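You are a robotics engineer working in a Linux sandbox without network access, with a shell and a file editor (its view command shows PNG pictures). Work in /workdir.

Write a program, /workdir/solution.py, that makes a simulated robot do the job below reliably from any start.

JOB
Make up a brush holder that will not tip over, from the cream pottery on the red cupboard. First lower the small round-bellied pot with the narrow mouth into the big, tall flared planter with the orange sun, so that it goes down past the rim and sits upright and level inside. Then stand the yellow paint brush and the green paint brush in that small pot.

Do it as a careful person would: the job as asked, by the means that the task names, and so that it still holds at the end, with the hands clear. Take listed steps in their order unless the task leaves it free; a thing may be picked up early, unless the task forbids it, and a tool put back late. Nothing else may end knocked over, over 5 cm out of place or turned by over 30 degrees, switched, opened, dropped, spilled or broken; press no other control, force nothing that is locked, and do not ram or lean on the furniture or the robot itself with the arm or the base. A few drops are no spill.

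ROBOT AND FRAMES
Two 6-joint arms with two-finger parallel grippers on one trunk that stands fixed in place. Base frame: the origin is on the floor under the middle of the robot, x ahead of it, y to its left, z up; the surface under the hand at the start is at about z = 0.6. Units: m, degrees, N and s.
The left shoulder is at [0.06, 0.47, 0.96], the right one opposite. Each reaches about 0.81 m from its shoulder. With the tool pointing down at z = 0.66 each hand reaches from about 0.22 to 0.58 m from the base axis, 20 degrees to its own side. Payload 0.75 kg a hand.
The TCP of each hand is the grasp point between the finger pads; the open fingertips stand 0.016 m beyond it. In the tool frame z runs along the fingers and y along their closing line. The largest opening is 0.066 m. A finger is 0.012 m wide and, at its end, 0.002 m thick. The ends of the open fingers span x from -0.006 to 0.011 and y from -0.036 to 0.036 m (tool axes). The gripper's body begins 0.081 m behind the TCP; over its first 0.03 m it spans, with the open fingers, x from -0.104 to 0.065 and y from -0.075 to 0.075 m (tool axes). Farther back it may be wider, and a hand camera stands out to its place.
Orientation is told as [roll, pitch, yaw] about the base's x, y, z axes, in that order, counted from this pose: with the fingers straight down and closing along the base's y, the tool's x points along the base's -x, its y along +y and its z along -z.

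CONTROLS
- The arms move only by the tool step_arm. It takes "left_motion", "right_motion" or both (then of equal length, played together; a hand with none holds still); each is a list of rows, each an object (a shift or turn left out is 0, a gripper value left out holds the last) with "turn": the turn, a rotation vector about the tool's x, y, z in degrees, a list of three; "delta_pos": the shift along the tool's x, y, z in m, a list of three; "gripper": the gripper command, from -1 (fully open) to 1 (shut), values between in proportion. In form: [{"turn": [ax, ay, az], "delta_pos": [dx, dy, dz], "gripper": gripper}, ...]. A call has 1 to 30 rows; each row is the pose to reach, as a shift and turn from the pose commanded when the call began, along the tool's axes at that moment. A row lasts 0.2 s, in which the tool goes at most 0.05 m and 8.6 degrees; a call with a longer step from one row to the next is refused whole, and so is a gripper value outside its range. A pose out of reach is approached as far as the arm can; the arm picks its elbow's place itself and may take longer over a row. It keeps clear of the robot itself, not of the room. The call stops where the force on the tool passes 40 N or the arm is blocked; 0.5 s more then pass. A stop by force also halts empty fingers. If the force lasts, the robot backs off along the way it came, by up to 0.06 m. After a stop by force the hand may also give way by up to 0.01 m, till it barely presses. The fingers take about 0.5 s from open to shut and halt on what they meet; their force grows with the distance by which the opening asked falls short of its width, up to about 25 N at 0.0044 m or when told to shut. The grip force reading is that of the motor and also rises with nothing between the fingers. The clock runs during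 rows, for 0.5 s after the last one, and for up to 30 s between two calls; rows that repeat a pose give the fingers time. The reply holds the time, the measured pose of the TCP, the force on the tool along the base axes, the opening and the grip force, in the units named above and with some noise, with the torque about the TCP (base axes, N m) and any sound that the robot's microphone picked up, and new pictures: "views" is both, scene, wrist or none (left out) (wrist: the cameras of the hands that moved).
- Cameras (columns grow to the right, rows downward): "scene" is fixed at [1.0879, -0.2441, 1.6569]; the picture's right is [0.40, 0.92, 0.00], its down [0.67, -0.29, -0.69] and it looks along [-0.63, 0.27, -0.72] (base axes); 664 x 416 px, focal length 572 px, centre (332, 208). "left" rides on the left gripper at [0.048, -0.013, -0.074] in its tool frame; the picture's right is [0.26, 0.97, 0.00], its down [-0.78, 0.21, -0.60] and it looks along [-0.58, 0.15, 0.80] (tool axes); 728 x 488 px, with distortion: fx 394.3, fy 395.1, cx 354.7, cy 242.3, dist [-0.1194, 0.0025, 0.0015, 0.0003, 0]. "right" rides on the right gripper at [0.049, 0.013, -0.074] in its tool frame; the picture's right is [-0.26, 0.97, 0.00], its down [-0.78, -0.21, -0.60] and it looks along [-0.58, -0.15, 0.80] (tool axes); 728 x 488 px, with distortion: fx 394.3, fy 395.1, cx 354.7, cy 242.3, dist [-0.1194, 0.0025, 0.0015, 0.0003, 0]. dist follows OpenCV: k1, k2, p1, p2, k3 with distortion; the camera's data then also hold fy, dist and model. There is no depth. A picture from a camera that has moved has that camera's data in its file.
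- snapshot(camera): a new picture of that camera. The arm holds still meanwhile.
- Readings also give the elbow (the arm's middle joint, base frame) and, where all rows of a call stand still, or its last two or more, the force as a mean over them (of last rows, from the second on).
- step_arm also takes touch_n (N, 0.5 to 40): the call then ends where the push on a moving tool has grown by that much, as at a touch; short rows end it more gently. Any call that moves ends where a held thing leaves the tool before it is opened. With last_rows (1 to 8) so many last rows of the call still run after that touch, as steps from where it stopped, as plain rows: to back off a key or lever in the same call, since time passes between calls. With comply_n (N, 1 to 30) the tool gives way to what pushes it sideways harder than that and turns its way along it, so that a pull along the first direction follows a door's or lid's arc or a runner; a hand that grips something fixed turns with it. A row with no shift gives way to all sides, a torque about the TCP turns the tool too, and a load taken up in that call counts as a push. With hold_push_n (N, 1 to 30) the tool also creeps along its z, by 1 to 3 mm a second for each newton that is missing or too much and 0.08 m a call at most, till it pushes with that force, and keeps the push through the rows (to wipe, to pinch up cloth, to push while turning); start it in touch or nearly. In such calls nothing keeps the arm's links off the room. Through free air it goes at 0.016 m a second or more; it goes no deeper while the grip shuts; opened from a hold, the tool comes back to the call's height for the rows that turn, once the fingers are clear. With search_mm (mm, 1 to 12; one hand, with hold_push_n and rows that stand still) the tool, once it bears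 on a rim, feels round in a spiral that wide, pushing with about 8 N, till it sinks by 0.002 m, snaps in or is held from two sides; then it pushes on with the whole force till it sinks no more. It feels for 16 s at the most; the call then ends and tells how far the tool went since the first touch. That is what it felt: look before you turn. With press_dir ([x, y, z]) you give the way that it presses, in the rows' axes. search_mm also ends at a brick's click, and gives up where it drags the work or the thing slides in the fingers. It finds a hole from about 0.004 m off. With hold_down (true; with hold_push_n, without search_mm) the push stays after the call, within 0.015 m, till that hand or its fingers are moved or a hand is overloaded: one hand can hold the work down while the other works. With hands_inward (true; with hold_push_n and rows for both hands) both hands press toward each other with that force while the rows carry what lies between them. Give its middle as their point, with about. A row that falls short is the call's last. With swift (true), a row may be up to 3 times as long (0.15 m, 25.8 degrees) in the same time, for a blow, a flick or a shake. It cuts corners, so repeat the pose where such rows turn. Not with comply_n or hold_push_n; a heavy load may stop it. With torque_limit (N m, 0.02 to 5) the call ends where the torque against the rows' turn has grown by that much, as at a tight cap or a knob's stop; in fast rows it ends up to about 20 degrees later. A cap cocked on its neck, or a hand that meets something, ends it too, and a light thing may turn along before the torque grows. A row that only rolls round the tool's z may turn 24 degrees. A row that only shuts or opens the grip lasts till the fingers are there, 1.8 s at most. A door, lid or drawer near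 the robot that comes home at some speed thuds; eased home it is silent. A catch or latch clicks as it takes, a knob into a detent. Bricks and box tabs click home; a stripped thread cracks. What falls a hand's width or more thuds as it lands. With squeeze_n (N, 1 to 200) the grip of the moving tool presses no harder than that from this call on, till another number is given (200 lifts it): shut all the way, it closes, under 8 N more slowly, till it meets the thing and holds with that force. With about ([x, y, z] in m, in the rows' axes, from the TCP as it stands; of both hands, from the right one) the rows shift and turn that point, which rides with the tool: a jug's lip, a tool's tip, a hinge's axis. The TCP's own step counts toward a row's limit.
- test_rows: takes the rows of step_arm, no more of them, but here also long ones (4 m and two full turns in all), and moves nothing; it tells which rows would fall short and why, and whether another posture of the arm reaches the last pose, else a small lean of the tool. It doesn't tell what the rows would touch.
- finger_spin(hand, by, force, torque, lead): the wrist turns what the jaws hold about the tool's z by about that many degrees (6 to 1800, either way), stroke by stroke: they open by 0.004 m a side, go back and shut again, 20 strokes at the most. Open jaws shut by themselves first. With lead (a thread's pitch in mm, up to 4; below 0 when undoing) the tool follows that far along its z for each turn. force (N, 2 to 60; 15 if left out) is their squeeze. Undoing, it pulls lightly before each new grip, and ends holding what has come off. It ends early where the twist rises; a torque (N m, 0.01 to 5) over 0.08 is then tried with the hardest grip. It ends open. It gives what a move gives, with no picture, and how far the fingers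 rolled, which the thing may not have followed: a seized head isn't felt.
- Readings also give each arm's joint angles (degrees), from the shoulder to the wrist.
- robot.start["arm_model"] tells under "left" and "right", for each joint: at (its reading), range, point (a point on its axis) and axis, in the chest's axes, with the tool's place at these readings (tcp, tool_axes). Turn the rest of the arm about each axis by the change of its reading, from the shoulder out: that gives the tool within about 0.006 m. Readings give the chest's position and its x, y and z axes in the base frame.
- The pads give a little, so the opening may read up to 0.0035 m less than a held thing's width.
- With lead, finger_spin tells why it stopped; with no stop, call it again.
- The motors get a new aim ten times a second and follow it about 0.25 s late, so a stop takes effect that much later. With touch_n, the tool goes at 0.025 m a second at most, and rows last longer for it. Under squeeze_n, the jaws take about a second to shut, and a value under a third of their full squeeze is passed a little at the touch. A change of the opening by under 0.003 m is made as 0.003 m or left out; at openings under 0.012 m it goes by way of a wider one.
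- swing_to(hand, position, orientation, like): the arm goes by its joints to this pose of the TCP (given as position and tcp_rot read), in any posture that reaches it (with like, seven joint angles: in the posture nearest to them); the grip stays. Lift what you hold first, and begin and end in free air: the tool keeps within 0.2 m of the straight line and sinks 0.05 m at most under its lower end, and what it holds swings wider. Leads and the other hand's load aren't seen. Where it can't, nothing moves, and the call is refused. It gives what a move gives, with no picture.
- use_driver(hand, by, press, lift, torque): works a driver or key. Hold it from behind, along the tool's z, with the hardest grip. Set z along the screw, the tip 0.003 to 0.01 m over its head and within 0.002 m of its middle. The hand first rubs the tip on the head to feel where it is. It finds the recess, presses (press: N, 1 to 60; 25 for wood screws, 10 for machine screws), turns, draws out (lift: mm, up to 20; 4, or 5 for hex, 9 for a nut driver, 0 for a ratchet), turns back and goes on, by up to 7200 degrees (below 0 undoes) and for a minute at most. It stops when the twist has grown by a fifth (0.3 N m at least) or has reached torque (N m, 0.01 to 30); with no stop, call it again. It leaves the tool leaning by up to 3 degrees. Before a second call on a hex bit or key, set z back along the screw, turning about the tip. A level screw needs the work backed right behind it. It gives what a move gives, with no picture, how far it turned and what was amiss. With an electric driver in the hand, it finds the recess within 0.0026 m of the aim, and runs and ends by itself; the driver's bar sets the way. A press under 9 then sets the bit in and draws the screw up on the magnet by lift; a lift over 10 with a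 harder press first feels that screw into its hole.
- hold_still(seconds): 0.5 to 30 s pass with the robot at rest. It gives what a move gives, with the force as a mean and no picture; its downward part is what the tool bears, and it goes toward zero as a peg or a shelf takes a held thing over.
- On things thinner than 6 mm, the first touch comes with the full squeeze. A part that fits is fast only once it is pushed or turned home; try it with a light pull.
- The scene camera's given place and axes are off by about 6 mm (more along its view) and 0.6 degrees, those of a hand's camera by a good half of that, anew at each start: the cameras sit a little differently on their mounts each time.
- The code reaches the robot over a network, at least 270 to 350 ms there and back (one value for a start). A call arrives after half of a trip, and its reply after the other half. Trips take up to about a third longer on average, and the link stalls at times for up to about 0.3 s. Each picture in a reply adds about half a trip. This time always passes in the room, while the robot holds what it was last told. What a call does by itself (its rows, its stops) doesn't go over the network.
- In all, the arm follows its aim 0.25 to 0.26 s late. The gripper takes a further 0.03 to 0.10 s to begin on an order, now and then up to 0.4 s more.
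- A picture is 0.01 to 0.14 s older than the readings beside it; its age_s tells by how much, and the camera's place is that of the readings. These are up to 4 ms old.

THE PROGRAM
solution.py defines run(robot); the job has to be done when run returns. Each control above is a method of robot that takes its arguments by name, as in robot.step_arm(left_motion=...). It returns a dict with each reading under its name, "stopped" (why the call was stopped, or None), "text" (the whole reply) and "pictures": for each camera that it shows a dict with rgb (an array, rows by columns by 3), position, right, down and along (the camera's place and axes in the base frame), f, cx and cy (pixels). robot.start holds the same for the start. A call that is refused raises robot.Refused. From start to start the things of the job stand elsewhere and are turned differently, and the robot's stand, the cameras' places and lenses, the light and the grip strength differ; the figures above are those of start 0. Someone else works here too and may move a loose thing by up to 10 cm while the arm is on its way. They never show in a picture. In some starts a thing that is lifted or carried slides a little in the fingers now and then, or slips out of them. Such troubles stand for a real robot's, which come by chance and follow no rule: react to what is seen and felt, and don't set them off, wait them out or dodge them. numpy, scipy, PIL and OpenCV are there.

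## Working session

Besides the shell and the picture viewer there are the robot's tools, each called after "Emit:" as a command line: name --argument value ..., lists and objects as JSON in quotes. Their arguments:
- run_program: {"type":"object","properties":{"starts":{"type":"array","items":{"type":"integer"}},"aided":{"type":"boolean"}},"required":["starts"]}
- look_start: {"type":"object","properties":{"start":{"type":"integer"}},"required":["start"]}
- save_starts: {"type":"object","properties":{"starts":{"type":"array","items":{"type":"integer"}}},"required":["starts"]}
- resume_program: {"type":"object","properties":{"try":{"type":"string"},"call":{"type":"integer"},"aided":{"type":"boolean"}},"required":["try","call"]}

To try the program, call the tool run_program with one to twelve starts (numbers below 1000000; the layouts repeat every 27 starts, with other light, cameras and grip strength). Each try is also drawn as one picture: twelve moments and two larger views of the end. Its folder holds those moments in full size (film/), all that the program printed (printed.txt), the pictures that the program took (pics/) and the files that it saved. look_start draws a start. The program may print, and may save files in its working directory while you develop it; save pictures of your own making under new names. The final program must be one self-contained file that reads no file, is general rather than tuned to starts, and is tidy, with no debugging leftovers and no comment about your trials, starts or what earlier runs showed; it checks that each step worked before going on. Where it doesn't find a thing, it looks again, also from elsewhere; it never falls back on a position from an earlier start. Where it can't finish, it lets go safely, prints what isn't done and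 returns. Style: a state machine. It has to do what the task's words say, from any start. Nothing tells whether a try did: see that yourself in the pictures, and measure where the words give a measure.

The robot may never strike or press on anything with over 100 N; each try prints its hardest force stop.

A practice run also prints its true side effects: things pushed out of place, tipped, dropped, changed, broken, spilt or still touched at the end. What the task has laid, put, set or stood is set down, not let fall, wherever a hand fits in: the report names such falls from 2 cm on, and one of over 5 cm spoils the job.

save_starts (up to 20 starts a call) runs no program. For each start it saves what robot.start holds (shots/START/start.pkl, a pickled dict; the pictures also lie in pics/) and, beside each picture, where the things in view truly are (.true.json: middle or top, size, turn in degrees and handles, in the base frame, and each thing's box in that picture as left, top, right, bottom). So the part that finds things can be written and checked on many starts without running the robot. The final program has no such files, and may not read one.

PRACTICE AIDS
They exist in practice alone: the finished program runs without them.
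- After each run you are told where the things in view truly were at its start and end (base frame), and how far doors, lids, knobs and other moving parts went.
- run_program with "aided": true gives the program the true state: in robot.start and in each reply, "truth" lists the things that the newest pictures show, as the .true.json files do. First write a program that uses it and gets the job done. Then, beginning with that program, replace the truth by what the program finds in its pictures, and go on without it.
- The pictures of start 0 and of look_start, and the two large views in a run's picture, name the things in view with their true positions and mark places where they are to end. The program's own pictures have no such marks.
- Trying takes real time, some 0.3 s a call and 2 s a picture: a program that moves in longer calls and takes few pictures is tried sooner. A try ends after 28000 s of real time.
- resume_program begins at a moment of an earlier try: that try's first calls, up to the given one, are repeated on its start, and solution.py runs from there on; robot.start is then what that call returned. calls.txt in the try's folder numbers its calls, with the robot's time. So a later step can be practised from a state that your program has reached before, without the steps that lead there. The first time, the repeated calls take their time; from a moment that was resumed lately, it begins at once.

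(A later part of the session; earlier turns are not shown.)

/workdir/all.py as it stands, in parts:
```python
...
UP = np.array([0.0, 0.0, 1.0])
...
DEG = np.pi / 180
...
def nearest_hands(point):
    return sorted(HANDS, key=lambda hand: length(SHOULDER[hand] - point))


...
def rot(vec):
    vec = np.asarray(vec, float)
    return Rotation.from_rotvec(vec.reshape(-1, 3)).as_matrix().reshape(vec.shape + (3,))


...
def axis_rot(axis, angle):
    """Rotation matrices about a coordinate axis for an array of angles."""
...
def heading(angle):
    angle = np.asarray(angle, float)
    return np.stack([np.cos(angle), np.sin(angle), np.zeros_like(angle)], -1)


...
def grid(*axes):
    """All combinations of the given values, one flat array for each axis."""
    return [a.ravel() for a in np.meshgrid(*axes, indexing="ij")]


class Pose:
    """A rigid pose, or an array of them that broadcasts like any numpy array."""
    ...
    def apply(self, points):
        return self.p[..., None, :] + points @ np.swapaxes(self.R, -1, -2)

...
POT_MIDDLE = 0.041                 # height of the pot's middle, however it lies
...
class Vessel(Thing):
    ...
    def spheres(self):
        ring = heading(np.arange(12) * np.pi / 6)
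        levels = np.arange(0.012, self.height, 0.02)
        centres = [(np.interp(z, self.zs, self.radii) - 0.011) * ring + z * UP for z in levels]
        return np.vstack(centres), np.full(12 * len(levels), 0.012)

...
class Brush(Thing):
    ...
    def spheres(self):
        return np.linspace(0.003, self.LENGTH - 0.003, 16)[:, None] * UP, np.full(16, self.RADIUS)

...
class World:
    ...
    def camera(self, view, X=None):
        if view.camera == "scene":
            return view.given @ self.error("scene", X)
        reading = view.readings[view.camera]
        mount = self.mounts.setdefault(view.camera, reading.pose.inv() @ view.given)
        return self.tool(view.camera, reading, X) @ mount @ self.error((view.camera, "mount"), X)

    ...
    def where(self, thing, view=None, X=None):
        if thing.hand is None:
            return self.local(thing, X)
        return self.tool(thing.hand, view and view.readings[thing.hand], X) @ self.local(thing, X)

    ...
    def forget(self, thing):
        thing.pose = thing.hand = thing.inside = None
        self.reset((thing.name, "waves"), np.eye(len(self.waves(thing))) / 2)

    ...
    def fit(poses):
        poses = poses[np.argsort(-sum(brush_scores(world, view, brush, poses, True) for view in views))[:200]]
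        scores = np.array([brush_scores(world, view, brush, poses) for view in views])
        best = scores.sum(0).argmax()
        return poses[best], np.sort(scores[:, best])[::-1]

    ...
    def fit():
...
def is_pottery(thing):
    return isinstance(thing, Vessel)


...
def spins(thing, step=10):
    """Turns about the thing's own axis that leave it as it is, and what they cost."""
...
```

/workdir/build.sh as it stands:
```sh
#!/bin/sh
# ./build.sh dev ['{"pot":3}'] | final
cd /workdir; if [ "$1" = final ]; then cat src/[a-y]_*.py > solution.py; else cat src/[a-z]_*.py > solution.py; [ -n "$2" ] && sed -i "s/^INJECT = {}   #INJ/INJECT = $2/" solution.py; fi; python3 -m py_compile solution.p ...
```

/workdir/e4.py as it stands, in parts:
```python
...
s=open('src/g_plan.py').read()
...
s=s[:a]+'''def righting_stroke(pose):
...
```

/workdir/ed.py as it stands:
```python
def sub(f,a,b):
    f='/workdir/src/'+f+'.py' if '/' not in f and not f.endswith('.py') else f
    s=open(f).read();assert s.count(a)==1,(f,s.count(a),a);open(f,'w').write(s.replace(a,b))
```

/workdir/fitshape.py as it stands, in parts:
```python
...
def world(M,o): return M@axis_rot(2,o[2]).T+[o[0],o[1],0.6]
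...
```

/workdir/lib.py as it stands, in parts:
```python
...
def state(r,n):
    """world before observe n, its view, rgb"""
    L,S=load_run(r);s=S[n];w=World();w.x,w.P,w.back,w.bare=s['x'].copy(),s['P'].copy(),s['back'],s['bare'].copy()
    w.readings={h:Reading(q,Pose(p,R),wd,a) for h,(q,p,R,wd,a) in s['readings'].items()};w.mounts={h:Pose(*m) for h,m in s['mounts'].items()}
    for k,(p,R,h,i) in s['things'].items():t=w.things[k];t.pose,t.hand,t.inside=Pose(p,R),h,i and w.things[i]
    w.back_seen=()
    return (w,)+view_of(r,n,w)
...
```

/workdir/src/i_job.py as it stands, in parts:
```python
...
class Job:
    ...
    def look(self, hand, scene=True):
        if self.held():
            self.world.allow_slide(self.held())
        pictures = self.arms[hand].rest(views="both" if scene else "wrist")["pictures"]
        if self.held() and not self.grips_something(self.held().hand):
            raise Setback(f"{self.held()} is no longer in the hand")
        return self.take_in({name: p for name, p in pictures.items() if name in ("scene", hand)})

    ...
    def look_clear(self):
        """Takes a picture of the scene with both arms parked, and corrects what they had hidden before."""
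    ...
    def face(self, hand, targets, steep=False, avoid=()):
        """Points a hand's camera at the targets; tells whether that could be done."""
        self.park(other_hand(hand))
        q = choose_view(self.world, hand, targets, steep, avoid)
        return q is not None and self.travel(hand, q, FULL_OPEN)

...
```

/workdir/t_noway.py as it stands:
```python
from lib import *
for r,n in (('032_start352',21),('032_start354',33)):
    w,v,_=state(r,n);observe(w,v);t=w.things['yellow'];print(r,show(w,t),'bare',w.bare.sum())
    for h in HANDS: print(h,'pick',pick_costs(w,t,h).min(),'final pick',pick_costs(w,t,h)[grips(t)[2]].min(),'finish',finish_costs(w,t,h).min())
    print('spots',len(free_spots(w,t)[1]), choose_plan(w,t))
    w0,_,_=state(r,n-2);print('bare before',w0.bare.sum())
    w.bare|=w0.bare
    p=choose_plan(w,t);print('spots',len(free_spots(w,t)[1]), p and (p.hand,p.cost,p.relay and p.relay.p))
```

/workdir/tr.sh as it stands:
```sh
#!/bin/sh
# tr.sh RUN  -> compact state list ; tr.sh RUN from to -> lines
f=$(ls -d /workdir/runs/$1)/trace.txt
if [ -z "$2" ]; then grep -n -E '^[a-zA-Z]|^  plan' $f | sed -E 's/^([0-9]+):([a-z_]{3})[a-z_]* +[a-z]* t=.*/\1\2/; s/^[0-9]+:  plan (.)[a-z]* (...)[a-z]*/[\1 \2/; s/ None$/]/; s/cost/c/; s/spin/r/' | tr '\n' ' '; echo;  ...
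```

```bash
cd /workdir && cat > e5.py <<'E'
from ed import sub
sub('g_plan','''    if is_pottery(thing):
        angles, costs = spins(thing)
        return Pose(floor, axis_rot(2, angles)), costs
    toward,''','''    if is_pottery(thing):          # a pot that has sagged in the fingers may touch down a little askew
        lean, toward, spin = grid(np.array([0, 3, 6] if thing.hand else [0]) * DEG, np.arange(0, 360, 45) * DEG,
                                  spins(thing)[0])
        R, keep = rot(lean[:, None] * heading(toward)) @ axis_rot(2, spin), (lean > 0) | (toward == 0)
        middle = floor + (POT_MIDDLE + thing.radii[0] * np.sin(lean))[:, None] * UP
        return Pose(middle - POT_MIDDLE * R[..., 2], R)[keep], lean[keep] / (2 * DEG)
    toward,''')
sub('e_find','''            world.forget(thing)
        world.bare[:] = False
        matched = fit()''','''            world.forget(thing)
        matched = fit()''')
sub('e_find','''    view.fitted, view.matched = world.camera(view), matched
''','''    view.fitted, view.matched = world.camera(view), matched
    world.bare &= all(thing.known for thing in gone)
''')
sub('i_job','''        self.plan = self.goal = self.wanted = None
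''','''        self.plan = self.goal = self.wanted = self.last_state = None
''')
sub('i_job','''                state = state()
''','''                self.last_state, state = state, state()
''')
sub('i_job','''        hand = self.plan.hand if self.plan else nearest_hands(self.world.where(thing).p)[0]
        if self.looks[hand] < 2 or self.plan is None and self.plans[thing] % 2:
            self.looks[hand] += 1
            if self.face(hand, self.world.where(thing).apply(thing.spheres()[0][::5])):
                self.look(hand)
            return self.decide
''','''        if self.looks[self.plan.hand] < 2 if self.plan else self.last_state != self.look_again:
            return self.look_again
''')
sub('i_job','''    def search(self):
''','''    def look_again(self):
        """Looks at the wanted thing with the hand that is to take it; with no plan, at the whole top first."""
        targets = self.world.where(self.wanted).apply(self.wanted.spheres()[0][::5])
        hand = self.plan.hand if self.plan else nearest_hands(targets.mean(0))[0]
        if self.plan is None:
            self.look_clear()
        self.looks[hand] += 1
        if self.face(hand, targets):
            self.look(hand)
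        return self.decide

    def search(self):
''')
sub('z_dev','"survey decide search','"survey decide look_again search')
E
python3 e5.py && python3 t_mis2.py | grep -v tilt | cut -c1-40; python3 t_noway.py; sed -n '/def decide/,/return self.approach/p' src/i_job.py
```

```text
026_start322 12 cost 1.5 best spin 5720 
026_start322 18 cost 1.1 best spin 6080 
026_start322 20 cost 1.5 best spin 5720 
030_start332 31 cost 2.0 best spin 5100 
030_start332 33 cost 1.4 best spin 4750 
032_start354 10 cost 1.4 best spin 5760 
032_start359 22 cost 1.7 best spin 5130 
032_start359 24 cost 1.2 best spin 5120 
032_start359 34 cost 1.5 best spin 5040 
032_start359 44 cost 1.8 best spin 5100 
032_start359 54 cost 2.0 best spin 5040 
032_start359 64 cost 1.5 best spin 5070 
032_start359 70 cost 2.7 best spin 5070 
032_start359 80 cost 1.5 best spin 5050 
032_start359 90 cost 1.4 best spin 5090 
032_start352 yel[376,-8,604]t90y-24 bare 299
left pick 0.9659246210702347 final pick 1.228750384226318 finish 0.01874999999999997
right pick 1.3983369524257365 final pick 1.3983369524257365 finish inf
spots 2 None
bare before 2585
spots 420 ('left', np.float64(3.849612713529644), array([0.42 , 0.203, 0.604]))
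032_start354 yel[306,-306,604]t90y-89 bare 4264
left pick inf final pick inf finish 0.01874999999999997
right pick 0.4127345053388648 final pick 0.4127345053388648 finish 0.01874999999999997
spots 538 Plan(hand='right', thing=<lib.Brush object at 0x7f5de23dcfc0>, grip=<lib.Pose object at 0x7f5de1ff3c50>, spin=np.float64(0.0), relay=<lib.Pose object at 0x7f5de1ff2f30>, cost=np.float64(3.2526049178989123), push=False)
bare before 4238
spots 538 ('right', np.float64(3.2526049178989123), array([ 0.247, -0.13 ,  0.604]))
    def decide(self):
        if self.world.upset and self.pot.inside:
            return self.inspect
        to_do = self.to_do()
        if not to_do:
            return self.finish
        thing = self.wanted = self.pot if self.pot in to_do else min(to_do, key=lambda t: self.plans[t] // 7)
        self.plans[thing] += 1
        if self.missing():
            return self.search
        if thing is self.pot and self.world.upset:
            return self.examine
        self.plan = choose_plan(self.world, thing, self.failed[thing], self.misfits[thing])
        if self.looks[self.plan.hand] < 2 if self.plan else self.last_state != self.look_again:
            return self.look_again
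        if self.plan is None or self.plan.cost > HARD_PLAN:
            others = [t for t in to_do if t is not thing and t.known]
            self.plan = choose_slide(self.world, [thing] + others, self.slid) or self.plan
        if self.plan is None:
            print(f"No way is seen to get {thing} to its place")
            self.plans[thing] += 6
            return self.decide
        return self.approach
```

```bash
cd /workdir && python3 - <<'E'
from ed import sub
sub('i_job','''        if self.looks[self.plan.hand] < 2 if self.plan else self.last_state != self.look_again:
            return self.look_again
''','''        seen_enough = self.looks[self.plan.hand] > 1 if self.plan else self.last_state == self.look_again
        if not seen_enough:
            return self.look_again
''')
E
./build.sh dev
```

```text
2530 solution.py
```

Emit:
run_program --starts '[359,354,352,386,413,440,371,398,376,403,381,379]'

```text
start 359: the program ran to its end; ended at 369 s after 153 calls; force stops 0; side effects: none; picture: runs/033_start359/film.png
truly, at the start (base frame, m): sun pinch pot middle [0.473, -0.11, 0.641], turned -175.0 degrees; sun planter top [0.556, 0.073, 0.607], turned 175.0 degrees; paint brush middle [0.259, -0.198, 0.604], turned 93.0 degrees; sun cup top [0.473, -0.11, 0.607], turned -175.0 degrees; paint brush middle [0.59, -0.205, 0.604], turned -60.0 degrees; envelope pack middle [0.678, 0.072, 1.024], turned -90.0 degrees; sun planter middle [0.556, 0.073, 0.657], turned 175.0 degrees; key bunch middle [0.345, 0.186, 0.61], turned -70.0 degrees; striped mug middle [0.71, 0.24, 1.051], turned -90.0 degrees; candle holder middle [0.715, -0.225, 1.039], turned -90.0 degrees; rota sheet middle [0.333, 0.187, 0.601], its own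 corners [[0.299, 0.315, 0.601], [0.202, 0.188, 0.6], [0.368, 0.06, 0.605], [0.465, 0.187, 0.6]], 100% lying open; saucer middle [0.715, -0.11, 1.03], turned -98.0 degrees; candle middle [0.715, -0.225, 1.135], turned -90.0 degrees; cream bud vase middle [0.715, -0.11, 1.078], turned -98.0 degrees; voucher stand middle [0.761, 0.077, 1.105], turned -90.0 degrees; card pack middle [0.712, -0.344, 1.059], turned -90.0 degrees
truly, at the end (base frame, m): sun pinch pot middle [0.557, 0.069, 0.648], turned -114.0 degrees; sun planter top [0.556, 0.073, 0.607], turned 175.0 degrees; paint brush middle [0.561, 0.039, 0.689], turned -85.0 degrees; sun cup top [0.557, 0.069, 0.614], turned -114.0 degrees; paint brush middle [0.552, 0.098, 0.692], turned 83.0 degrees; terracotta cup middle [0.675, -0.458, 1.054], turned -98.0 degrees
truly, parts that move: red cupboard right door turns from 0 (shut) to 110 (open) degrees: 0 at the start, 0 to 0 on the way, 0 at the end
Setback: the yellow brush is not between the fingers
Setback: the right arm stopped in row 7 (right hand): the held thing left the tool; the commanded pose is now the measured one
Done: the pot sits in the planter and both brushes stand in it

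start 354: the program ran to its end; ended at 202 s after 84 calls; force stops 0; side effects: none; picture: runs/033_start354/film.png
truly, at the start (base frame, m): sun pinch pot middle [0.409, -0.231, 0.641], turned -104.0 degrees; sun planter top [0.464, -0.052, 0.607], turned -67.0 degrees; paint brush middle [0.237, -0.264, 0.604], turned -96.0 degrees; paint brush middle [0.518, -0.356, 0.604], turned 90.0 degrees; key bunch middle [0.295, 0.036, 0.61], turned -70.0 degrees; rota sheet middle [0.283, 0.037, 0.601], its own corners [[0.249, 0.165, 0.601], [0.152, 0.038, 0.6], [0.318, -0.09, 0.605], [0.415, 0.037, 0.6]], 100% lying open; sun planter middle [0.464, -0.052, 0.657], turned -67.0 degrees; sun bowl middle [0.379, -0.406, 0.636], turned -110.0 degrees; doodled cup middle [0.32, -0.56, 0.635], turned -98.0 degrees; envelope pack middle [0.628, -0.078, 1.024], turned -90.0 degrees; candle holder middle [0.665, -0.375, 1.039], turned -90.0 degrees; saucer middle [0.665, -0.259, 1.03], turned -98.0 degrees; cream bud vase middle [0.665, -0.259, 1.078], turned -98.0 degrees; card pack middle [0.662, -0.493, 1.059], turned -90.0 degrees; card holder middle [0.661, -0.493, 1.072], turned -90.0 degrees; striped mug middle [0.66, 0.09, 1.051], turned -90.0 degrees
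truly, at the end (base frame, m): sun pinch pot middle [0.464, -0.052, 0.648], turned -96.0 degrees; sun planter top [0.464, -0.052, 0.607], turned -67.0 degrees; paint brush middle [0.444, -0.074, 0.691], turned -117.0 degrees; sun cup top [0.464, -0.052, 0.614], turned -96.0 degrees; paint brush middle [0.489, -0.037, 0.69], turned 36.0 degrees; candle middle [0.665, -0.375, 1.135], turned -90.0 degrees; candle holder middle [0.665, -0.375, 1.039], turned -90.0 degrees; cream bud vase middle [0.665, -0.259, 1.078], turned -98.0 degrees; glazed vase middle [0.66, 0.25, 1.086], turned 43.0 degrees; saucer middle [0.665, -0.259, 1.03], turned -98.0 degrees; card pack middle [0.662, -0.493, 1.059], turned -90.0 degrees; card holder middle [0.661, -0.493, 1.072], turned -90.0 degrees; terracotta cup middle [0.625, -0.608, 1.054], turned -98.0 degrees
Done: the pot sits in the planter and both brushes stand in it

start 352: the program ran to its end; ended at 200 s after 87 calls; force stops 0; side effects: none; picture: runs/033_start352/film.png
truly, at the start (base frame, m): sun pinch pot middle [0.395, 0.147, 0.641], turned -165.0 degrees; sun planter top [0.348, 0.327, 0.607], turned -126.0 degrees; paint brush middle [0.285, 0.026, 0.604], turned -24.0 degrees; sun cup top [0.395, 0.147, 0.607], turned -165.0 degrees; paint brush middle [0.484, 0.205, 0.604], turned 131.0 degrees; envelope pack middle [0.464, 0.424, 1.024], turned -45.0 degrees; saucer middle [0.618, 0.322, 1.03], turned -53.0 degrees; cream bud vase middle [0.618, 0.322, 1.078], turned -53.0 degrees; sun planter middle [0.348, 0.327, 0.657], turned -126.0 degrees; sun bowl middle [0.52, 0.017, 0.636], turned -65.0 degrees; rota sheet middle [0.139, 0.262, 0.601], its own corners [[0.024, 0.328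, 0.601], [0.045, 0.169, 0.6], [0.253, 0.197, 0.605], [0.232, 0.355, 0.6]], 100% lying open; doodled cup middle [0.587, -0.134, 0.635], turned -53.0 degrees
truly, at the end (base frame, m): sun pinch pot middle [0.35, 0.325, 0.648], turned -74.0 degrees; sun planter top [0.348, 0.327, 0.607], turned -126.0 degrees; paint brush middle [0.379, 0.324, 0.69], turned 3.0 degrees; sun cup top [0.35, 0.325, 0.614], turned -74.0 degrees; paint brush middle [0.323, 0.344, 0.701], turned 165.0 degrees; envelope pack middle [0.464, 0.424, 1.024], turned -45.0 degrees; sun planter middle [0.348, 0.327, 0.656], turned -126.0 degrees
truly, parts that move: red cupboard right door turns from 0 (shut) to 110 (open) degrees: 0 at the start, 0 to 0 on the way, 0 at the end
Done: the pot sits in the planter and both brushes stand in it

start 386: the program ran to its end; ended at 374 s after 136 calls; force stops 0; side effects: none; picture: runs/033_start386/film.png
truly, at the start (base frame, m): sun pinch pot middle [0.473, -0.11, 0.641], turned -175.0 degrees; sun planter top [0.556, 0.073, 0.607], turned 175.0 degrees; paint brush middle [0.259, -0.198, 0.604], turned 93.0 degrees; sun cup top [0.473, -0.11, 0.607], turned -175.0 degrees; paint brush middle [0.59, -0.205, 0.604], turned -60.0 degrees; envelope pack middle [0.678, 0.072, 1.024], turned -90.0 degrees; candle holder middle [0.715, -0.225, 1.039], turned -90.0 degrees; sun bowl middle [0.429, -0.256, 0.636], turned -110.0 degrees; saucer middle [0.715, -0.11, 1.03], turned -98.0 degrees; cream bud vase middle [0.715, -0.11, 1.078], turned -98.0 degrees; candle middle [0.715, -0.225, 1.135], turned -90.0 degrees; card pack middle [0.712, -0.344, 1.059], turned -90.0 degrees; card holder middle [0.711, -0.344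, 1.072], turned -90.0 degrees; striped mug middle [0.71, 0.24, 1.051], turned -90.0 degrees; terracotta cup middle [0.675, -0.458, 1.054], turned -98.0 degrees; voucher stand middle [0.761, 0.077, 1.105], turned -90.0 degrees
truly, at the end (base frame, m): sun pinch pot middle [0.535, 0.079, 0.648], turned -74.0 degrees; sun planter top [0.533, 0.079, 0.607], turned 168.0 degrees; paint brush middle [0.537, 0.05, 0.689], turned -90.0 degrees; sun cup top [0.535, 0.079, 0.614], turned -74.0 degrees; paint brush middle [0.602, -0.198, 0.604], turned -56.0 degrees; terracotta cup middle [0.675, -0.458, 1.054], turned -98.0 degrees
truly, parts that move: red cupboard right door turns from 0 (shut) to 110 (open) degrees: 0 at the start, 0 to 0 on the way, 0 at the end
Setback: the right arm stopped in row 1 (right hand): the held thing left the tool; the commanded pose is now the measured one
No way is seen to get the green brush to its place
No way is seen to get the green brush to its place
No way is seen to get the green brush to its place
No way is seen to get the green brush to its place
Not done: the green brush does not stand in the pot

start 413: the program ran to its end; ended at 302 s after 117 calls; force stops 0; side effects: none; picture: runs/033_start413/film.png
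truly, at the start (base frame, m): sun pinch pot middle [0.473, -0.11, 0.641], turned -175.0 degrees; sun planter top [0.556, 0.073, 0.607], turned 175.0 degrees; paint brush middle [0.259, -0.198, 0.604], turned 93.0 degrees; paint brush middle [0.59, -0.205, 0.604], turned -60.0 degrees; candle holder middle [0.715, -0.225, 1.039], turned -90.0 degrees; card pack middle [0.712, -0.343, 1.059], turned -90.0 degrees; card holder middle [0.711, -0.343, 1.072], turned -90.0 degrees; sun bowl middle [0.429, -0.256, 0.636], turned -110.0 degrees; terracotta cup middle [0.675, -0.458, 1.054], turned -98.0 degrees; doodled cup middle [0.37, -0.41, 0.635], turned -98.0 degrees; envelope pack middle [0.678, 0.072, 1.024], turned -90.0 degrees; saucer middle [0.715, -0.109, 1.03], turned -98.0 degrees; candle middle [0.715, -0.225, 1.135], turned -90.0 degrees; cream bud vase middle [0.715, -0.109, 1.078], turned -98.0 degrees; pink bud vase middle [0.74, -0.533, 1.096], turned -98.0 degrees; striped mug middle [0.71, 0.24, 1.051], turned -90.0 degrees
truly, at the end (base frame, m): sun pinch pot middle [0.553, 0.071, 0.648], turned -79.0 degrees; sun planter top [0.556, 0.073, 0.607], turned 175.0 degrees; paint brush middle [0.556, 0.041, 0.689], turned -83.0 degrees; sun cup top [0.553, 0.071, 0.614], turned -79.0 degrees; paint brush middle [0.532, 0.093, 0.693], turned 155.0 degrees; terracotta cup middle [0.675, -0.458, 1.054], turned -98.0 degrees
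Done: the pot sits in the planter and both brushes stand in it

start 440: the program ran to its end; ended at 323 s after 112 calls; force stops 0; side effects: none; picture: runs/033_start440/film.png
truly, at the start (base frame, m): sun pinch pot middle [0.473, -0.11, 0.641], turned -175.0 degrees; sun planter top [0.556, 0.073, 0.607], turned 175.0 degrees; paint brush middle [0.259, -0.198, 0.604], turned 93.0 degrees; sun cup top [0.473, -0.11, 0.607], turned -175.0 degrees; paint brush middle [0.59, -0.205, 0.604], turned -60.0 degrees; envelope pack middle [0.678, 0.072, 1.024], turned -90.0 degrees; candle holder middle [0.715, -0.225, 1.039], turned -90.0 degrees; card pack middle [0.712, -0.344, 1.059], turned -90.0 degrees; sun bowl middle [0.429, -0.256, 0.636], turned -110.0 degrees; card holder middle [0.711, -0.344, 1.072], turned -90.0 degrees; terracotta cup middle [0.675, -0.458, 1.054], turned -98.0 degrees; candle middle [0.715, -0.225, 1.135], turned -90.0 degrees; saucer middle [0.715, -0.11, 1.03], turned -98.0 degrees; doodled cup middle [0.37, -0.41, 0.635], turned -98.0 degrees; cream bud vase middle [0.715, -0.11, 1.078], turned -98.0 degrees; voucher stand middle [0.761, 0.077, 1.105], turned -90.0 degrees
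truly, at the end (base frame, m): sun pinch pot middle [0.558, 0.073, 0.648], turned -55.0 degrees; sun planter top [0.556, 0.073, 0.607], turned 176.0 degrees; paint brush middle [0.558, 0.044, 0.69], turned -83.0 degrees; sun cup top [0.558, 0.073, 0.614], turned -55.0 degrees; paint brush middle [0.608, -0.195, 0.604], turned -56.0 degrees; terracotta cup middle [0.675, -0.458, 1.054], turned -98.0 degrees
Setback: the right arm stopped in row 1 (right hand): the held thing left the tool; the commanded pose is now the measured one
No way is seen to get the green brush to its place
No way is seen to get the green brush to its place
No way is seen to get the green brush to its place
No way is seen to get the green brush to its place
Not done: the green brush does not stand in the pot

start 371: the program ran to its end; ended at 317 s after 132 calls; force stops 1, the hardest at 40 N; side effects: none; picture: runs/033_start371/film.png
truly, at the start (base frame, m): sun pinch pot middle [0.401, -0.208, 0.641], turned 88.0 degrees; sun planter top [0.523, 0.015, 0.607], turned -53.0 degrees; paint brush middle [0.237, -0.134, 0.604], turned -81.0 degrees; sun cup top [0.401, -0.208, 0.607], turned 88.0 degrees; paint brush middle [0.56, -0.316, 0.604], turned 78.0 degrees; key bunch middle [0.345, 0.086, 0.61], turned -70.0 degrees; rota sheet middle [0.333, 0.087, 0.601], its own corners [[0.299, 0.215, 0.601], [0.202, 0.088, 0.6], [0.368, -0.04, 0.605], [0.465, 0.087, 0.6]], 100% lying open; candle holder middle [0.715, -0.325, 1.039], turned -90.0 degrees; card holder middle [0.711, -0.443, 1.072], turned -90.0 degrees; terracotta cup middle [0.675, -0.558, 1.054], turned -98.0 degrees; sun planter middle [0.523, 0.015, 0.657], turned -53.0 degrees; sun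 bowl middle [0.429, -0.356, 0.636], turned -110.0 degrees; saucer middle [0.715, -0.209, 1.03], turned -98.0 degrees; doodled cup middle [0.37, -0.51, 0.635], turned -98.0 degrees; envelope pack middle [0.678, -0.028, 1.024], turned -90.0 degrees
truly, at the end (base frame, m): sun pinch pot middle [0.504, 0.033, 0.648], turned 135.0 degrees; sun planter top [0.506, 0.031, 0.607], turned -48.0 degrees; paint brush middle [0.478, 0.047, 0.69], turned 162.0 degrees; sun cup top [0.504, 0.033, 0.614], turned 135.0 degrees; paint brush middle [0.518, 0.006, 0.691], turned -50.0 degrees
Setback: the right arm stopped in row 1 (right hand): the force on the tool passed its limit at 40 N (the readings are from after the stop); the commanded pose is now the measured one
Done: the pot sits in the planter and both brushes stand in it

start 398: the program ran to its end; ended at 328 s after 132 calls; force stops 0; side effects: none; picture: runs/033_start398/film.png
truly, at the start (base frame, m): sun pinch pot middle [0.401, -0.208, 0.641], turned 88.0 degrees; sun planter top [0.523, 0.015, 0.607], turned -53.0 degrees; paint brush middle [0.237, -0.134, 0.604], turned -81.0 degrees; sun cup top [0.401, -0.208, 0.607], turned 88.0 degrees; paint brush middle [0.56, -0.316, 0.604], turned 78.0 degrees; envelope pack middle [0.678, -0.028, 1.024], turned -90.0 degrees; sun bowl middle [0.429, -0.356, 0.636], turned -110.0 degrees; sun planter middle [0.523, 0.015, 0.657], turned -53.0 degrees; key bunch middle [0.345, 0.086, 0.61], turned -70.0 degrees; rota sheet middle [0.333, 0.087, 0.601], its own corners [[0.299, 0.215, 0.601], [0.202, 0.088, 0.6], [0.368, -0.04, 0.605], [0.465, 0.087, 0.6]], 100% lying open; candle holder middle [0.715, -0.325, 1.039], turned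 -90.0 degrees; doodled cup middle [0.37, -0.51, 0.635], turned -98.0 degrees; saucer middle [0.715, -0.209, 1.03], turned -98.0 degrees; candle middle [0.715, -0.325, 1.135], turned -90.0 degrees; striped mug middle [0.71, 0.14, 1.051], turned -90.0 degrees; cream bud vase middle [0.715, -0.209, 1.078], turned -98.0 degrees
truly, at the end (base frame, m): sun pinch pot middle [0.507, 0.028, 0.648], turned 139.0 degrees; sun planter top [0.506, 0.03, 0.607], turned -48.0 degrees; paint brush middle [0.486, 0.008, 0.69], turned -127.0 degrees; sun cup top [0.507, 0.028, 0.614], turned 139.0 degrees; paint brush middle [0.517, 0.056, 0.69], turned 83.0 degrees; glazed vase middle [0.71, 0.3, 1.086], turned 43.0 degrees
truly, parts that move: red cupboard right door turns from 0 (shut) to 110 (open) degrees: 0 at the start, 0 to 0 on the way, 0 at the end; red cupboard left door turns from 0 (shut) to 110 (open) degrees: 0 at the start, 0 to 0 on the way, 0 at the end
Done: the pot sits in the planter and both brushes stand in it

start 376: the program ran to its end; ended at 229 s after 91 calls; force stops 0; side effects: none; picture: runs/033_start376/film.png
truly, at the start (base frame, m): sun pinch pot middle [0.428, -0.257, 0.641], turned -98.0 degrees; paint brush middle [0.255, -0.265, 0.604], turned -108.0 degrees; sun cup top [0.428, -0.257, 0.607], turned -98.0 degrees; paint brush middle [0.558, -0.293, 0.604], turned 84.0 degrees; sun bowl middle [0.429, -0.406, 0.636], turned -110.0 degrees; key bunch middle [0.345, 0.036, 0.61], turned -70.0 degrees; candle holder middle [0.715, -0.375, 1.039], turned -90.0 degrees; rota sheet middle [0.333, 0.037, 0.601], its own corners [[0.299, 0.165, 0.601], [0.202, 0.038, 0.6], [0.368, -0.09, 0.605], [0.465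, 0.037, 0.6]], 100% lying open; saucer middle [0.715, -0.26, 1.03], turned -98.0 degrees; doodled cup middle [0.37, -0.56, 0.635], turned -98.0 degrees; card holder middle [0.711, -0.494, 1.072], turned -90.0 degrees; cream bud vase middle [0.715, -0.26, 1.078], turned -98.0 degrees; candle middle [0.715, -0.375, 1.135], turned -90.0 degrees; sun planter middle [0.527, -0.07, 0.657], turned -127.0 degrees; envelope pack middle [0.678, -0.078, 1.024], turned -90.0 degrees
truly, at the end (base frame, m): sun pinch pot middle [0.531, -0.069, 0.648], turned -155.0 degrees; paint brush middle [0.505, -0.057, 0.689], turned 156.0 degrees; paint brush middle [0.499, -0.064, 0.702], turned 146.0 degrees
truly, parts that move: red cupboard right door turns from 0 (shut) to 110 (open) degrees: 0 at the start, 0 to 0 on the way, 0 at the end
Setback: the yellow brush is not between the fingers
Done: the pot sits in the planter and both brushes stand in it

start 403: the program ran to its end; ended at 288 s after 112 calls; force stops 0; side effects: none; picture: runs/033_start403/film.png
truly, at the start (base frame, m): sun pinch pot middle [0.428, -0.257, 0.641], turned -98.0 degrees; sun planter top [0.527, -0.07, 0.607], turned -127.0 degrees; paint brush middle [0.255, -0.265, 0.604], turned -108.0 degrees; sun cup top [0.428, -0.257, 0.607], turned -98.0 degrees; paint brush middle [0.558, -0.293, 0.604], turned 84.0 degrees; key bunch middle [0.345, 0.036, 0.61], turned -70.0 degrees; rota sheet middle [0.333, 0.037, 0.601], its own corners [[0.299, 0.165, 0.601], [0.202, 0.038, 0.6], [0.368, -0.09, 0.605], [0.465, 0.037, 0.6]], 100% lying open; sun planter middle [0.527, -0.07, 0.657], turned -127.0 degrees; sun bowl middle [0.429, -0.406, 0.636], turned -110.0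 degrees; candle holder middle [0.715, -0.375, 1.039], turned -90.0 degrees; doodled cup middle [0.37, -0.56, 0.635], turned -98.0 degrees; envelope pack middle [0.678, -0.078, 1.024], turned -90.0 degrees; card pack middle [0.712, -0.493, 1.059], turned -90.0 degrees; card holder middle [0.711, -0.493, 1.072], turned -90.0 degrees; saucer middle [0.715, -0.259, 1.03], turned -98.0 degrees; candle middle [0.715, -0.375, 1.135], turned -90.0 degrees
truly, at the end (base frame, m): sun pinch pot middle [0.528, -0.071, 0.648], turned 118.0 degrees; paint brush middle [0.498, -0.062, 0.692], turned -177.0 degrees; paint brush middle [0.542, -0.098, 0.692], turned -43.0 degrees
truly, parts that move: red cupboard right door turns from 0 (shut) to 110 (open) degrees: 0 at the start, 0 to 0 on the way, 0 at the end
Setback: a straight move is out of the right arm's reach
Done: the pot sits in the planter and both brushes stand in it

start 381: the program ran to its end; ended at 206 s after 85 calls; force stops 0; side effects: none; picture: runs/033_start381/film.png
truly, at the start (base frame, m): sun pinch pot middle [0.409, -0.231, 0.641], turned -104.0 degrees; paint brush middle [0.237, -0.264, 0.604], turned -96.0 degrees; paint brush middle [0.518, -0.356, 0.604], turned 90.0 degrees; key bunch middle [0.295, 0.036, 0.61], turned -70.0 degrees; sun planter middle [0.464, -0.052, 0.657], turned -67.0 degrees; rota sheet middle [0.283, 0.037, 0.601], its own corners [[0.249, 0.165, 0.601], [0.152, 0.038, 0.6], [0.318, -0.09, 0.605], [0.415, 0.037, 0.6]], 100% lying open; terracotta cup middle [0.625, -0.608, 1.054], turned -98.0 degrees; envelope pack middle [0.628, -0.078, 1.024], turned -90.0 degrees; sun bowl middle [0.379, -0.406, 0.636], turned -110.0 degrees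; saucer middle [0.665, -0.26, 1.03], turned -98.0 degrees; doodled cup middle [0.32, -0.56, 0.635], turned -98.0 degrees; cream bud vase middle [0.665, -0.26, 1.078], turned -98.0 degrees; striped mug middle [0.66, 0.09, 1.051], turned -90.0 degrees
truly, at the end (base frame, m): sun pinch pot middle [0.465, -0.05, 0.648], turned -115.0 degrees; paint brush middle [0.492, -0.038, 0.689], turned 27.0 degrees; sun cup top [0.465, -0.05, 0.614], turned -115.0 degrees; paint brush middle [0.446, -0.073, 0.694], turned -107.0 degrees; candle middle [0.665, -0.375, 1.135], turned -90.0 degrees; candle holder middle [0.665, -0.375, 1.039], turned -90.0 degrees; cream bud vase middle [0.665, -0.26, 1.078], turned -98.0 degrees; saucer middle [0.665, -0.26, 1.03], turned -98.0 degrees; card pack middle [0.662, -0.494, 1.059], turned -90.0 degrees; card holder middle [0.661, -0.494, 1.072], turned -90.0 degrees; terracotta cup middle [0.625, -0.608, 1.054], turned -98.0 degrees
Done: the pot sits in the planter and both brushes stand in it

start 379: the program ran to its end; ended at 242 s after 109 calls; force stops 0; side effects: none; picture: runs/033_start379/film.png
truly, at the start (base frame, m): sun pinch pot middle [0.395, 0.147, 0.641], turned -165.0 degrees; sun planter top [0.348, 0.327, 0.607], turned -126.0 degrees; paint brush middle [0.285, 0.026, 0.604], turned -24.0 degrees; sun cup top [0.395, 0.147, 0.607], turned -165.0 degrees; paint brush middle [0.484, 0.205, 0.604], turned 131.0 degrees; envelope pack middle [0.464, 0.424, 1.024], turned -45.0 degrees; voucher stand middle [0.519, 0.487, 1.105], turned -45.0 degrees; striped mug middle [0.368, 0.565, 1.051], turned -45.0 degrees; saucer middle [0.618, 0.322, 1.03], turned -53.0 degrees; cream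 bud vase middle [0.618, 0.322, 1.078], turned -53.0 degrees; sun bowl middle [0.52, 0.017, 0.636], turned -65.0 degrees; sun planter middle [0.348, 0.327, 0.657], turned -126.0 degrees; candle holder middle [0.7, 0.24, 1.039], turned -45.0 degrees; glazed vase middle [0.255, 0.679, 1.086], turned 88.0 degrees; candle middle [0.7, 0.24, 1.135], turned -45.0 degrees; doodled cup middle [0.587, -0.134, 0.635], turned -53.0 degrees
truly, at the end (base frame, m): sun pinch pot middle [0.347, 0.325, 0.648], turned -45.0 degrees; sun planter top [0.348, 0.327, 0.607], turned -126.0 degrees; paint brush middle [0.379, 0.328, 0.701], turned 17.0 degrees; sun cup top [0.347, 0.325, 0.614], turned -45.0 degrees; paint brush middle [0.319, 0.334, 0.691], turned 149.0 degrees; envelope pack middle [0.464, 0.424, 1.024], turned -45.0 degrees; striped mug middle [0.368, 0.565, 1.051], turned -45.0 degrees; voucher stand middle [0.519, 0.487, 1.105], turned -45.0 degrees; glazed vase middle [0.255, 0.679, 1.086], turned 88.0 degrees; cream bud vase middle [0.618, 0.322, 1.078], turned -53.0 degrees; saucer middle [0.618, 0.322, 1.03], turned -53.0 degrees; glazed pinch pot middle [0.17, 0.764, 1.051], turned -126.0 degrees; sun planter middle [0.348, 0.327, 0.656], turned -126.0 degrees
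truly, parts that move: red cupboard right door turns from 0 (shut) to 110 (open) degrees: 0 at the start, 0 to 0 on the way, 0 at the end
Setback: the left arm stopped in row 1 (left hand): the held thing left the tool; the commanded pose is now the measured one
Done: the pot sits in the planter and both brushes stand in it
```

```bash
cd /workdir; for s in 386 440 413 359 371 379 403; do echo "== $s"; ./tr.sh 033_start$s | sed -E 's/ \((right|left) hand\): the held thing left the tool; the commanded pose is now the measured one//' | cut -c1-1000; done
```

```text
== 386
1sur 8dec 9loo 14dec [l pla g0 r150 c11.5 [543.8  87.9 600. ] 16app 22gra 25sli 29ins 40dec [r pot g0 r0 c6.1 [325. -25. 600.] 42app 46gra 50lif 54car 59low 63rel 67dec [l pot g21 r170 c3.6] 69app 76gra 79lif 83car 88low 98rel 101ins 108dec [r yel s141 p25 r10 c1.3] 110app 116gra 121lif 125car 130low 138rel 140ins 149dec [r gre s140 p-5f r27 c9.8 [ 300. -165.  604.] 151app 155dec [r gre s140 p5 r34 c19.1 [ 370.  -152.9  604. ] 157app 161gra 167lif 169:SETBACK the right arm stopped in row 1 170rec 174dec 175ins 184dec 185loo 191dec 192dec 193loo 199dec 200dec 201loo 207dec 208dec 209loo 215dec 216dec 217fin 
== 440
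1sur 8dec 9loo 13dec [r pot g0 r0 c6.7 [325.   0. 600.] 15app 20gra 23lif 27car 32low 36rel 40dec 41loo 46dec [l pot g21 r150 c4.3] 48app 52gra 56lif 60car 65low 72rel 75ins 82dec [r yel s141 p25 r10 c1.5] 84app 90gra 95lif 99car 104low 111rel 113ins 122dec [r gre s140 p5 r34 c20.2 [ 370.  -152.9  604. ] 124app 128gra 135lif 137:SETBACK the right arm stopped in row 1 138rec 142dec 143ins 152dec 153loo 159dec 160dec 161loo 167dec 168dec 169loo 175dec 176dec 177loo 183dec 184dec 185fin 
== 413
1sur 8dec 9loo 13dec [r pot g0 r0 c6.9 [325. -25. 600.] 15app 19gra 22lif 26car 30low 34rel 38dec 39loo 44dec [l pot g21 r170 c4.4] 46app 51gra 54lif 58car 63low 71rel 74ins 81dec [r yel s141 p25 r10 c1.3] 83app 89gra 94lif 98car 103low 110rel 112ins 121dec [r gre s140 p-5f r27 c10.6 [ 300. -165.  604.] 123app 127gra 132lif 136car 140low 145rel 149dec [l gre s140 p15 r0 c1.5] 151app 156gra 160lif 164car 168low 175rel 177ins 188dec 189fin 
== 359
1sur 8dec 9loo 13dec [r pot g0 r0 c6.8 [325.   0. 600.] 15app 19gra 22lif 26car 31low 35rel 39dec 40loo 45dec [l pot g21 r160 c4.5] 47app 51gra 54lif 58car 63low 70rel 73ins 80dec [r yel s141 p25 r10 c1.3] 82app 87gra 91:SETBACK the yellow brush is not between the fingers 92rec 96dec 97ins 104dec [r yel s141 p25 r10 c1.3] 106app 111gra 117lif 121car 127low 134rel 136ins 145dec [r gre s140 p-5f r27 c9.9 [ 300. -165.  604.] 147app 152gra 157lif 159:SETBACK the right arm stopped in row 7 160rec 164dec 165ins 174dec [r gre s140 p5 r27 c9.9 [ 370.  -152.9  604. ] 176app 180gra 186lif 190car 194low 200rel 204dec [l gre s140 p15 r0 c1.2] 206app 213gra 218lif 222car 227low 234rel 236ins 247dec 248fin 
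== 371
1sur 8dec 9loo 14dec [l pla g0 r150 c5.7 [502.9  24.2 600. ] 16app 23gra 26sli 30ins 41dec [r pot g0 r140 c6.3 [325. -75. 600.] 43app 47gra 50lif 54car 59low 63rel 67dec [l pot g-21 r20 c3.8] 69app 74gra 77lif 81car 85low 92rel 95ins 102dec [r yel s141 p25 r-10 c1.1] 104app 110gra 115:SETBACK the right arm stopped in row 1 (right hand): the force on the tool passed its limit at 40 N (the readings are from after the stop); the commanded pose is now the measured one 116rec 120dec 121ins 128dec [r yel s123 p25 r-10 c2.2] 130app 134gra 139lif 143car 147low 155rel 157ins 166dec [r gre s140 p5 r-10 c2.0] 168app 173gra 179lif 183car 188low 195rel 197ins 208dec 209fin 
== 379
1sur 8dec 9loo 13dec [l pot g0 r20 c2.9] 15app 19dec [l pot g0 r10 c2.9] 21app 25gra 28lif 32car 37low 45rel 48ins 55dec [l yel s140 p5 r-10 c1.9] 57app 61gra 66lif 70car 75low 82rel 84ins 93dec [l gre s140 p-5 r10 c3.2] 95app 99gra 104lif 106:SETBACK the left arm stopped in row 1 107rec 111dec 112ins 121dec [l gre s105 p-5 r0 c2.9 [502.9 195.  604. ] 123app 127gra 131lif 135car 139low 143rel 147dec [l gre s140 p15 r0 c0.3] 149app 153gra 157lif 161car 165low 172rel 174ins 185dec 186fin 
== 403
1sur 8dec 9loo 13dec [r pot g21 r40 c3.7] 15app 20gra 23lif 27car 33low 37:SETBACK a straight move is out of the right arm's reach 38rec 39lif 43car 47car 51car 55low 60rel 64dec [r pot g21 r150 c3.7] 66app 70gra 73lif 77car 82low 89rel 92ins 99dec [r yel s140 p15 r-19 c2.3] 101app 106gra 111lif 115car 120low 127rel 129ins 138dec [r gre s140 p-5 r-10 c2.9] 140app 145gra 150lif 154car 159low 166rel 168ins 179dec 180fin 
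```

```bash
cd /workdir && ./tr.sh 033_start386 149 174 | sed -E 's/pot@[^ ]* pla[^ ]* yel@[^ ]* //'; echo; ./tr.sh 033_start440 122 142 | sed -E 's/pot@[^ ]* pla[^ ]* yel@[^ ]* //'; echo; ./tr.sh 033_start413 121 138 | sed -E 's/pot@[^ ]* pla[^ ]* yel@[^ ]* //'; echo; ./tr.sh 033_start371 102 117 | sed -E 's/pot@[^ ]* pla[^ ]* //'
```

```text
decide yellow t=233 w 66.0 65.8
 plan right green s140 p-5f spin27 cost9.8 [300. -165. 604.]
approach green t=233 w 66.0 65.8
 c100 r err [-0.6 2.7 2.5] 0.0deg q [21 59 -15 -3 22 87] F [0.3 -0.2 4.8] w31.7 
 v55 s gre[595,-196,603]t90y-60 pot21/40 pla24/39 yel0/7 gre12/18
 v56 r gre[596,-195,603]t90y-60 gre4/5
decide green t=249 w 66.0 31.7
 plan right green s140 p5 spin34 cost19.1 [370. -152.9 604. ]
approach green t=249 w 66.0 31.7
 c102 r err [1.1 0.1 -1.6] 0.5deg q [17 60 -12 50 17 -149] F [0.2 1.2 4.2] w31.7 
 v57 s gre[595,-196,603]t90y-60 pot25/40 pla21/39 yel5/6 gre12/18
 v58 r gre[596,-196,603]t90y-60 pla22/70 gre8/18
grasp green t=260 w 66.0 31.7
 c104 r err [4.3 0.7 3.8] 0.5deg q [17 65 -16 59 16 -157] F [-11.1 -2.4 11. ] w31.7 
 c105 r err [0.3 -0.6 0.3] 0.1deg q [17 66 -15 60 16 -158] F [4.7 -0.5 2.1] w31.7 
 c106 r err [1.7 0.8 4. ] 0.5deg q [17 67 -17 62 16 -160] F [-14.6 -5.9 18.7] w32.0 
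 v59 r gre[596,-196,603]t90y-60 pla7/49 gre18/18
 c108 r err [1.9 2.8 4.9] 0.6deg q [17 68 -18 63 16 -161] F [-11.2 -3.5 15.7] w12.2 
lift green t=271 w 66.0 8.1
 c111 r err [-1.5 -0.9 -43.8] 0.6deg q [17 68 -18 62 16 -160] F [3.7 0.2 3.5] w0.0 
SETBACK the right arm stopped in row 1 (right hand): the held thing left the tool; the commanded pose is now the measured one
recover green t=274 w 66.0 0.0
 c113 r err [-3.3 -0.3 -4.8] 0.6deg q [17 59 -12 54 18 -152] F [13.5 3.7 -13.5] w34.1 
 v60 s gre? pot24/40 pla23/39 yel6/6
 v61 r gre? pla28/78
decide green t=279 w 66.0 34.1

decide yellow t=188 w 66.0 66.0
 plan right green s140 p5 spin34 cost20.2 [370. -152.9 604. ]
approach green t=188 w 66.0 66.0
 c76 r err [-0.8 2.1 0.6] 0.5deg q [17 59 -11 52 18 -150] F [5.9 2.1 3. ] w32.0 
 v47 s gre[595,-197,603]t90y-60 pot11/42 pla15/40 yel0/6 gre14/18
 v48 r gre[596,-197,603]t90y-60 pla21/80 gre7/18
grasp green t=199 w 66.0 32.0
 c78 r err [3.5 1.8 3.4] 0.7deg q [17 65 -16 60 16 -158] F [-7.3 -2.4 8.8] w32.0 
 c79 r err [-2.8 -1.1 -1.9] 0.3deg q [17 65 -15 60 16 -158] F [5. 1.8 1.9] w32.0 
 c80 r err [0. -0.8 -0.9] 0.3deg q [17 66 -16 59 17 -157] F [-14.5 -2.2 10.7] w32.0 
 c81 r err [0.3 0.6 3.6] 0.4deg q [17 67 -16 63 16 -160] F [-13.4 -4.8 17.1] w32.2 
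 v49 r gre[596,-197,603]t90y-60 pla4/59 gre18/18
 c83 r err [1.4 2.2 4.5] 0.4deg q [17 68 -18 62 16 -160] F [-14.8 -6.5 17.9] w12.2 
lift green t=212 w 66.0 8.2
 c86 r err [-2.3 -1.2 -45.7] 0.5deg q [17 69 -18 62 16 -160] F [-3.3 -1.7 5.9] w0.0 
SETBACK the right arm stopped in row 1 (right hand): the held thing left the tool; the commanded pose is now the measured one
recover green t=214 w 66.0 0.0
 c88 r err [-0.4 -0.3 -2.2] 0.5deg q [17 59 -12 50 18 -148] F [13. 4. -13.4] w34.0 
 v50 s gre? pot0/43 pla17/40 yel0/6
 v51 r gre? pla28/83 yel0/1
decide green t=220 w 66.0 34.0

decide yellow t=188 w 65.5 65.7
 plan right green s140 p-5f spin27 cost10.6 [300. -165. 604.]
approach green t=188 w 65.5 65.7
 c76 r err [-1.4 -1.1 0.1] 0.5deg q [20 60 -15 -2 21 86] F [0.5 1.8 4.4] w31.7 
 v47 s gre[594,-203,603]t90y-60 pot37/48 pla36/49 yel11/12 gre18/18
 v48 r gre[595,-203,603]t90y-59 gre4/4
grasp green t=205 w 65.5 31.7
 c78 r err [1. -0.1 0.5] 0.5deg q [20 66 -20 -1 18 84] F [-12.1 -3.2 7.8] w31.7 
 c79 r err [2.8 -0.3 2.3] 0.7deg q [20 68 -22 -2 18 86] F [-20.8 -8.2 15. ] w31.9 
 v49 r gre[595,-203,603]t90y-59 gre4/4
 c81 r err [2.1 -0.9 2.6] 0.4deg q [20 69 -22 -1 18 85] F [-21.9 -7. 14. ] w12.2 
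lift green t=215 w 65.5 6.8
 c83 r err [-1. -2.2 -2.2] 0.6deg q [20 62 -18 -2 21 87] F [15.1 6.2 -13. ] w6.8 
 v50 s gre*[596,-201,642]t89y-61 pot36/48 pla38/49 yel11/12 gre9/18
 v51 r gre*[596,-201,642]t89y-60 gre3/4
carry green t=218 w 65.5 6.8
 c86 r legs2 err [0.2 -0.3 -2.1] 0.4deg q [60 59 -14 6 43 -31] F [-0.1 -1.4 3.6] w6.8 
 v52 s gre*[300,-73,630]t89y90 pot40/48 pla38/49 yel11/12 gre2/18

decide pot t=155 w 66.0 34.0
 plan right yellow s141 p25 spin-10 cost1.1 None
approach yellow t=155 w 66.0 34.0
 c66 l err [-1. 1.4 3.8] 0.7deg q [-30 -31 25 1 84 1] F [9.2 -5.7 5.9] w66.0 
 c67 r err [2.2 0.4 0.4] 0.4deg q [38 44 32 80 27 -128] F [4.4 1.9 3.5] w31.0 
 v40 s yel[233,-139,604]t90y-82 gre[551,-317,604]t90y78 pot48/48 pla68/68 yel18/18 gre18/18
 v41 r yel[233,-139,604]t90y-82 gre[550,-317,604]t90y78 pla0/70 yel18/18
 c69 r err [1.5 0. 0. ] 0.2deg q [38 44 32 80 27 -128] F [5.9 5. -10.6] w31.0 
grasp yellow t=170 w 66.0 31.0
 c70 r err [-1.1 -1.2 -0.3] 0.3deg q [40 50 33 93 26 -141] F [2.4 0.7 3.9] w31.0 
 c71 r err [1.3 1.5 0.7] 0.2deg q [41 52 32 96 26 -143] F [-6.4 -7.7 14.4] w30.7 
 v42 r yel[233,-139,604]t90y-82 gre[550,-317,604]t90y78 pla0/31 yel18/18
 c73 r err [0.4 1.9 1.3] 0.3deg q [41 52 32 97 26 -144] F [4.8 3.6 5.8] w11.8 
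SETBACK the right arm stopped in row 1 (right hand): the force on the tool passed its limit at 40 N (the readings are from after the stop); the commanded pose is now the 
recover yellow t=180 w 66.0 7.3
 c77 r err [-1. -1.1 -2.8] 0.5deg q [36 42 38 83 26 -134] F [6.4 5.9 -15.7] w18.1 
```

```bash
cd /workdir && python3 - <<'E'
import cv2,numpy as np
a=[cv2.imread(f'runs/033_start{s}/v{n:03d}.jpg') for s,n in ((386,58),(386,59),(440,49),(413,49))]
im=np.vstack([np.hstack(a[:2]),np.hstack(a[2:])])
cv2.imwrite('t.png',cv2.resize(im,None,fx=.85,fy=.85,interpolation=cv2.INTER_AREA))
E
python3 - <<'E'
import glob,re,collections
rows=[]
for d in sorted(glob.glob('/workdir/runs/0[123][0-9]_start*')):
    try: L=open(d+'/trace.txt').read().split('\n')
    except FileNotFoundError: continue
    p=None
    for i,l in enumerate(L):
        m=re.match(r'  plan (\w+) (yellow|green) s(\d+) p(\S+) spin(\S+) cost',l)
        if l.startswith('  plan'): p=m and m.groups()
        if l.startswith('lift') and p:
            w=float(l.split()[-2 if p[0]=='left' else -1])
            nxt=[x for x in L[i+1:] if x and x[0]!=' '][:2]
            rows.append((abs(int(p[4])),int(p[2]),w,'lift' if nxt[0].startswith('SETBACK') else 'carry' if len(nxt)>1 and 'left the tool' in nxt[1] else 'ok',d[14:]));p=None
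for sp in sorted({r[0] for r in rows}):
    R=[r for r in rows if r[0]==sp];print('spin',sp,collections.Counter(r[3] for r in R),[r[4] for r in R if r[3]=='lift' or sp>=27])
import numpy as np
for st in sorted({r[1]//5 for r in rows}): print(st*5,np.percentile([r[2] for r in rows if r[1]//5==st],[0,50,100]),sum(r[1]//5==st for r in rows))
E
```

```text
spin 0 Counter({'ok': 180, 'lift': 6, 'carry': 5}) ['010_start7', '030_start331', '030_start334', '030_start335', '032_start358', '032_start359']
spin 10 Counter({'ok': 90, 'carry': 3, 'lift': 1}) ['033_start379']
spin 15 Counter({'ok': 1}) []
spin 19 Counter({'ok': 27}) []
spin 27 Counter({'ok': 6, 'lift': 1}) ['014_start32', '025_start305', '030_start332', '032_start359', '033_start359', '033_start359', '033_start413']
spin 34 Counter({'lift': 2}) ['033_start386', '033_start440']
30 [6.8 6.8 7.4] 3
50 [7.4 7.4 7.4] 1
55 [6.7  6.95 7.  ] 8
75 [7. 7. 7.] 1
80 [6.6 6.8 7.3] 17
100 [6.9 7.  7.1] 2
105 [6.6 6.8 7.3] 29
120 [6.7 7.  7. ] 20
140 [6.6 6.8 8.2] 241
```

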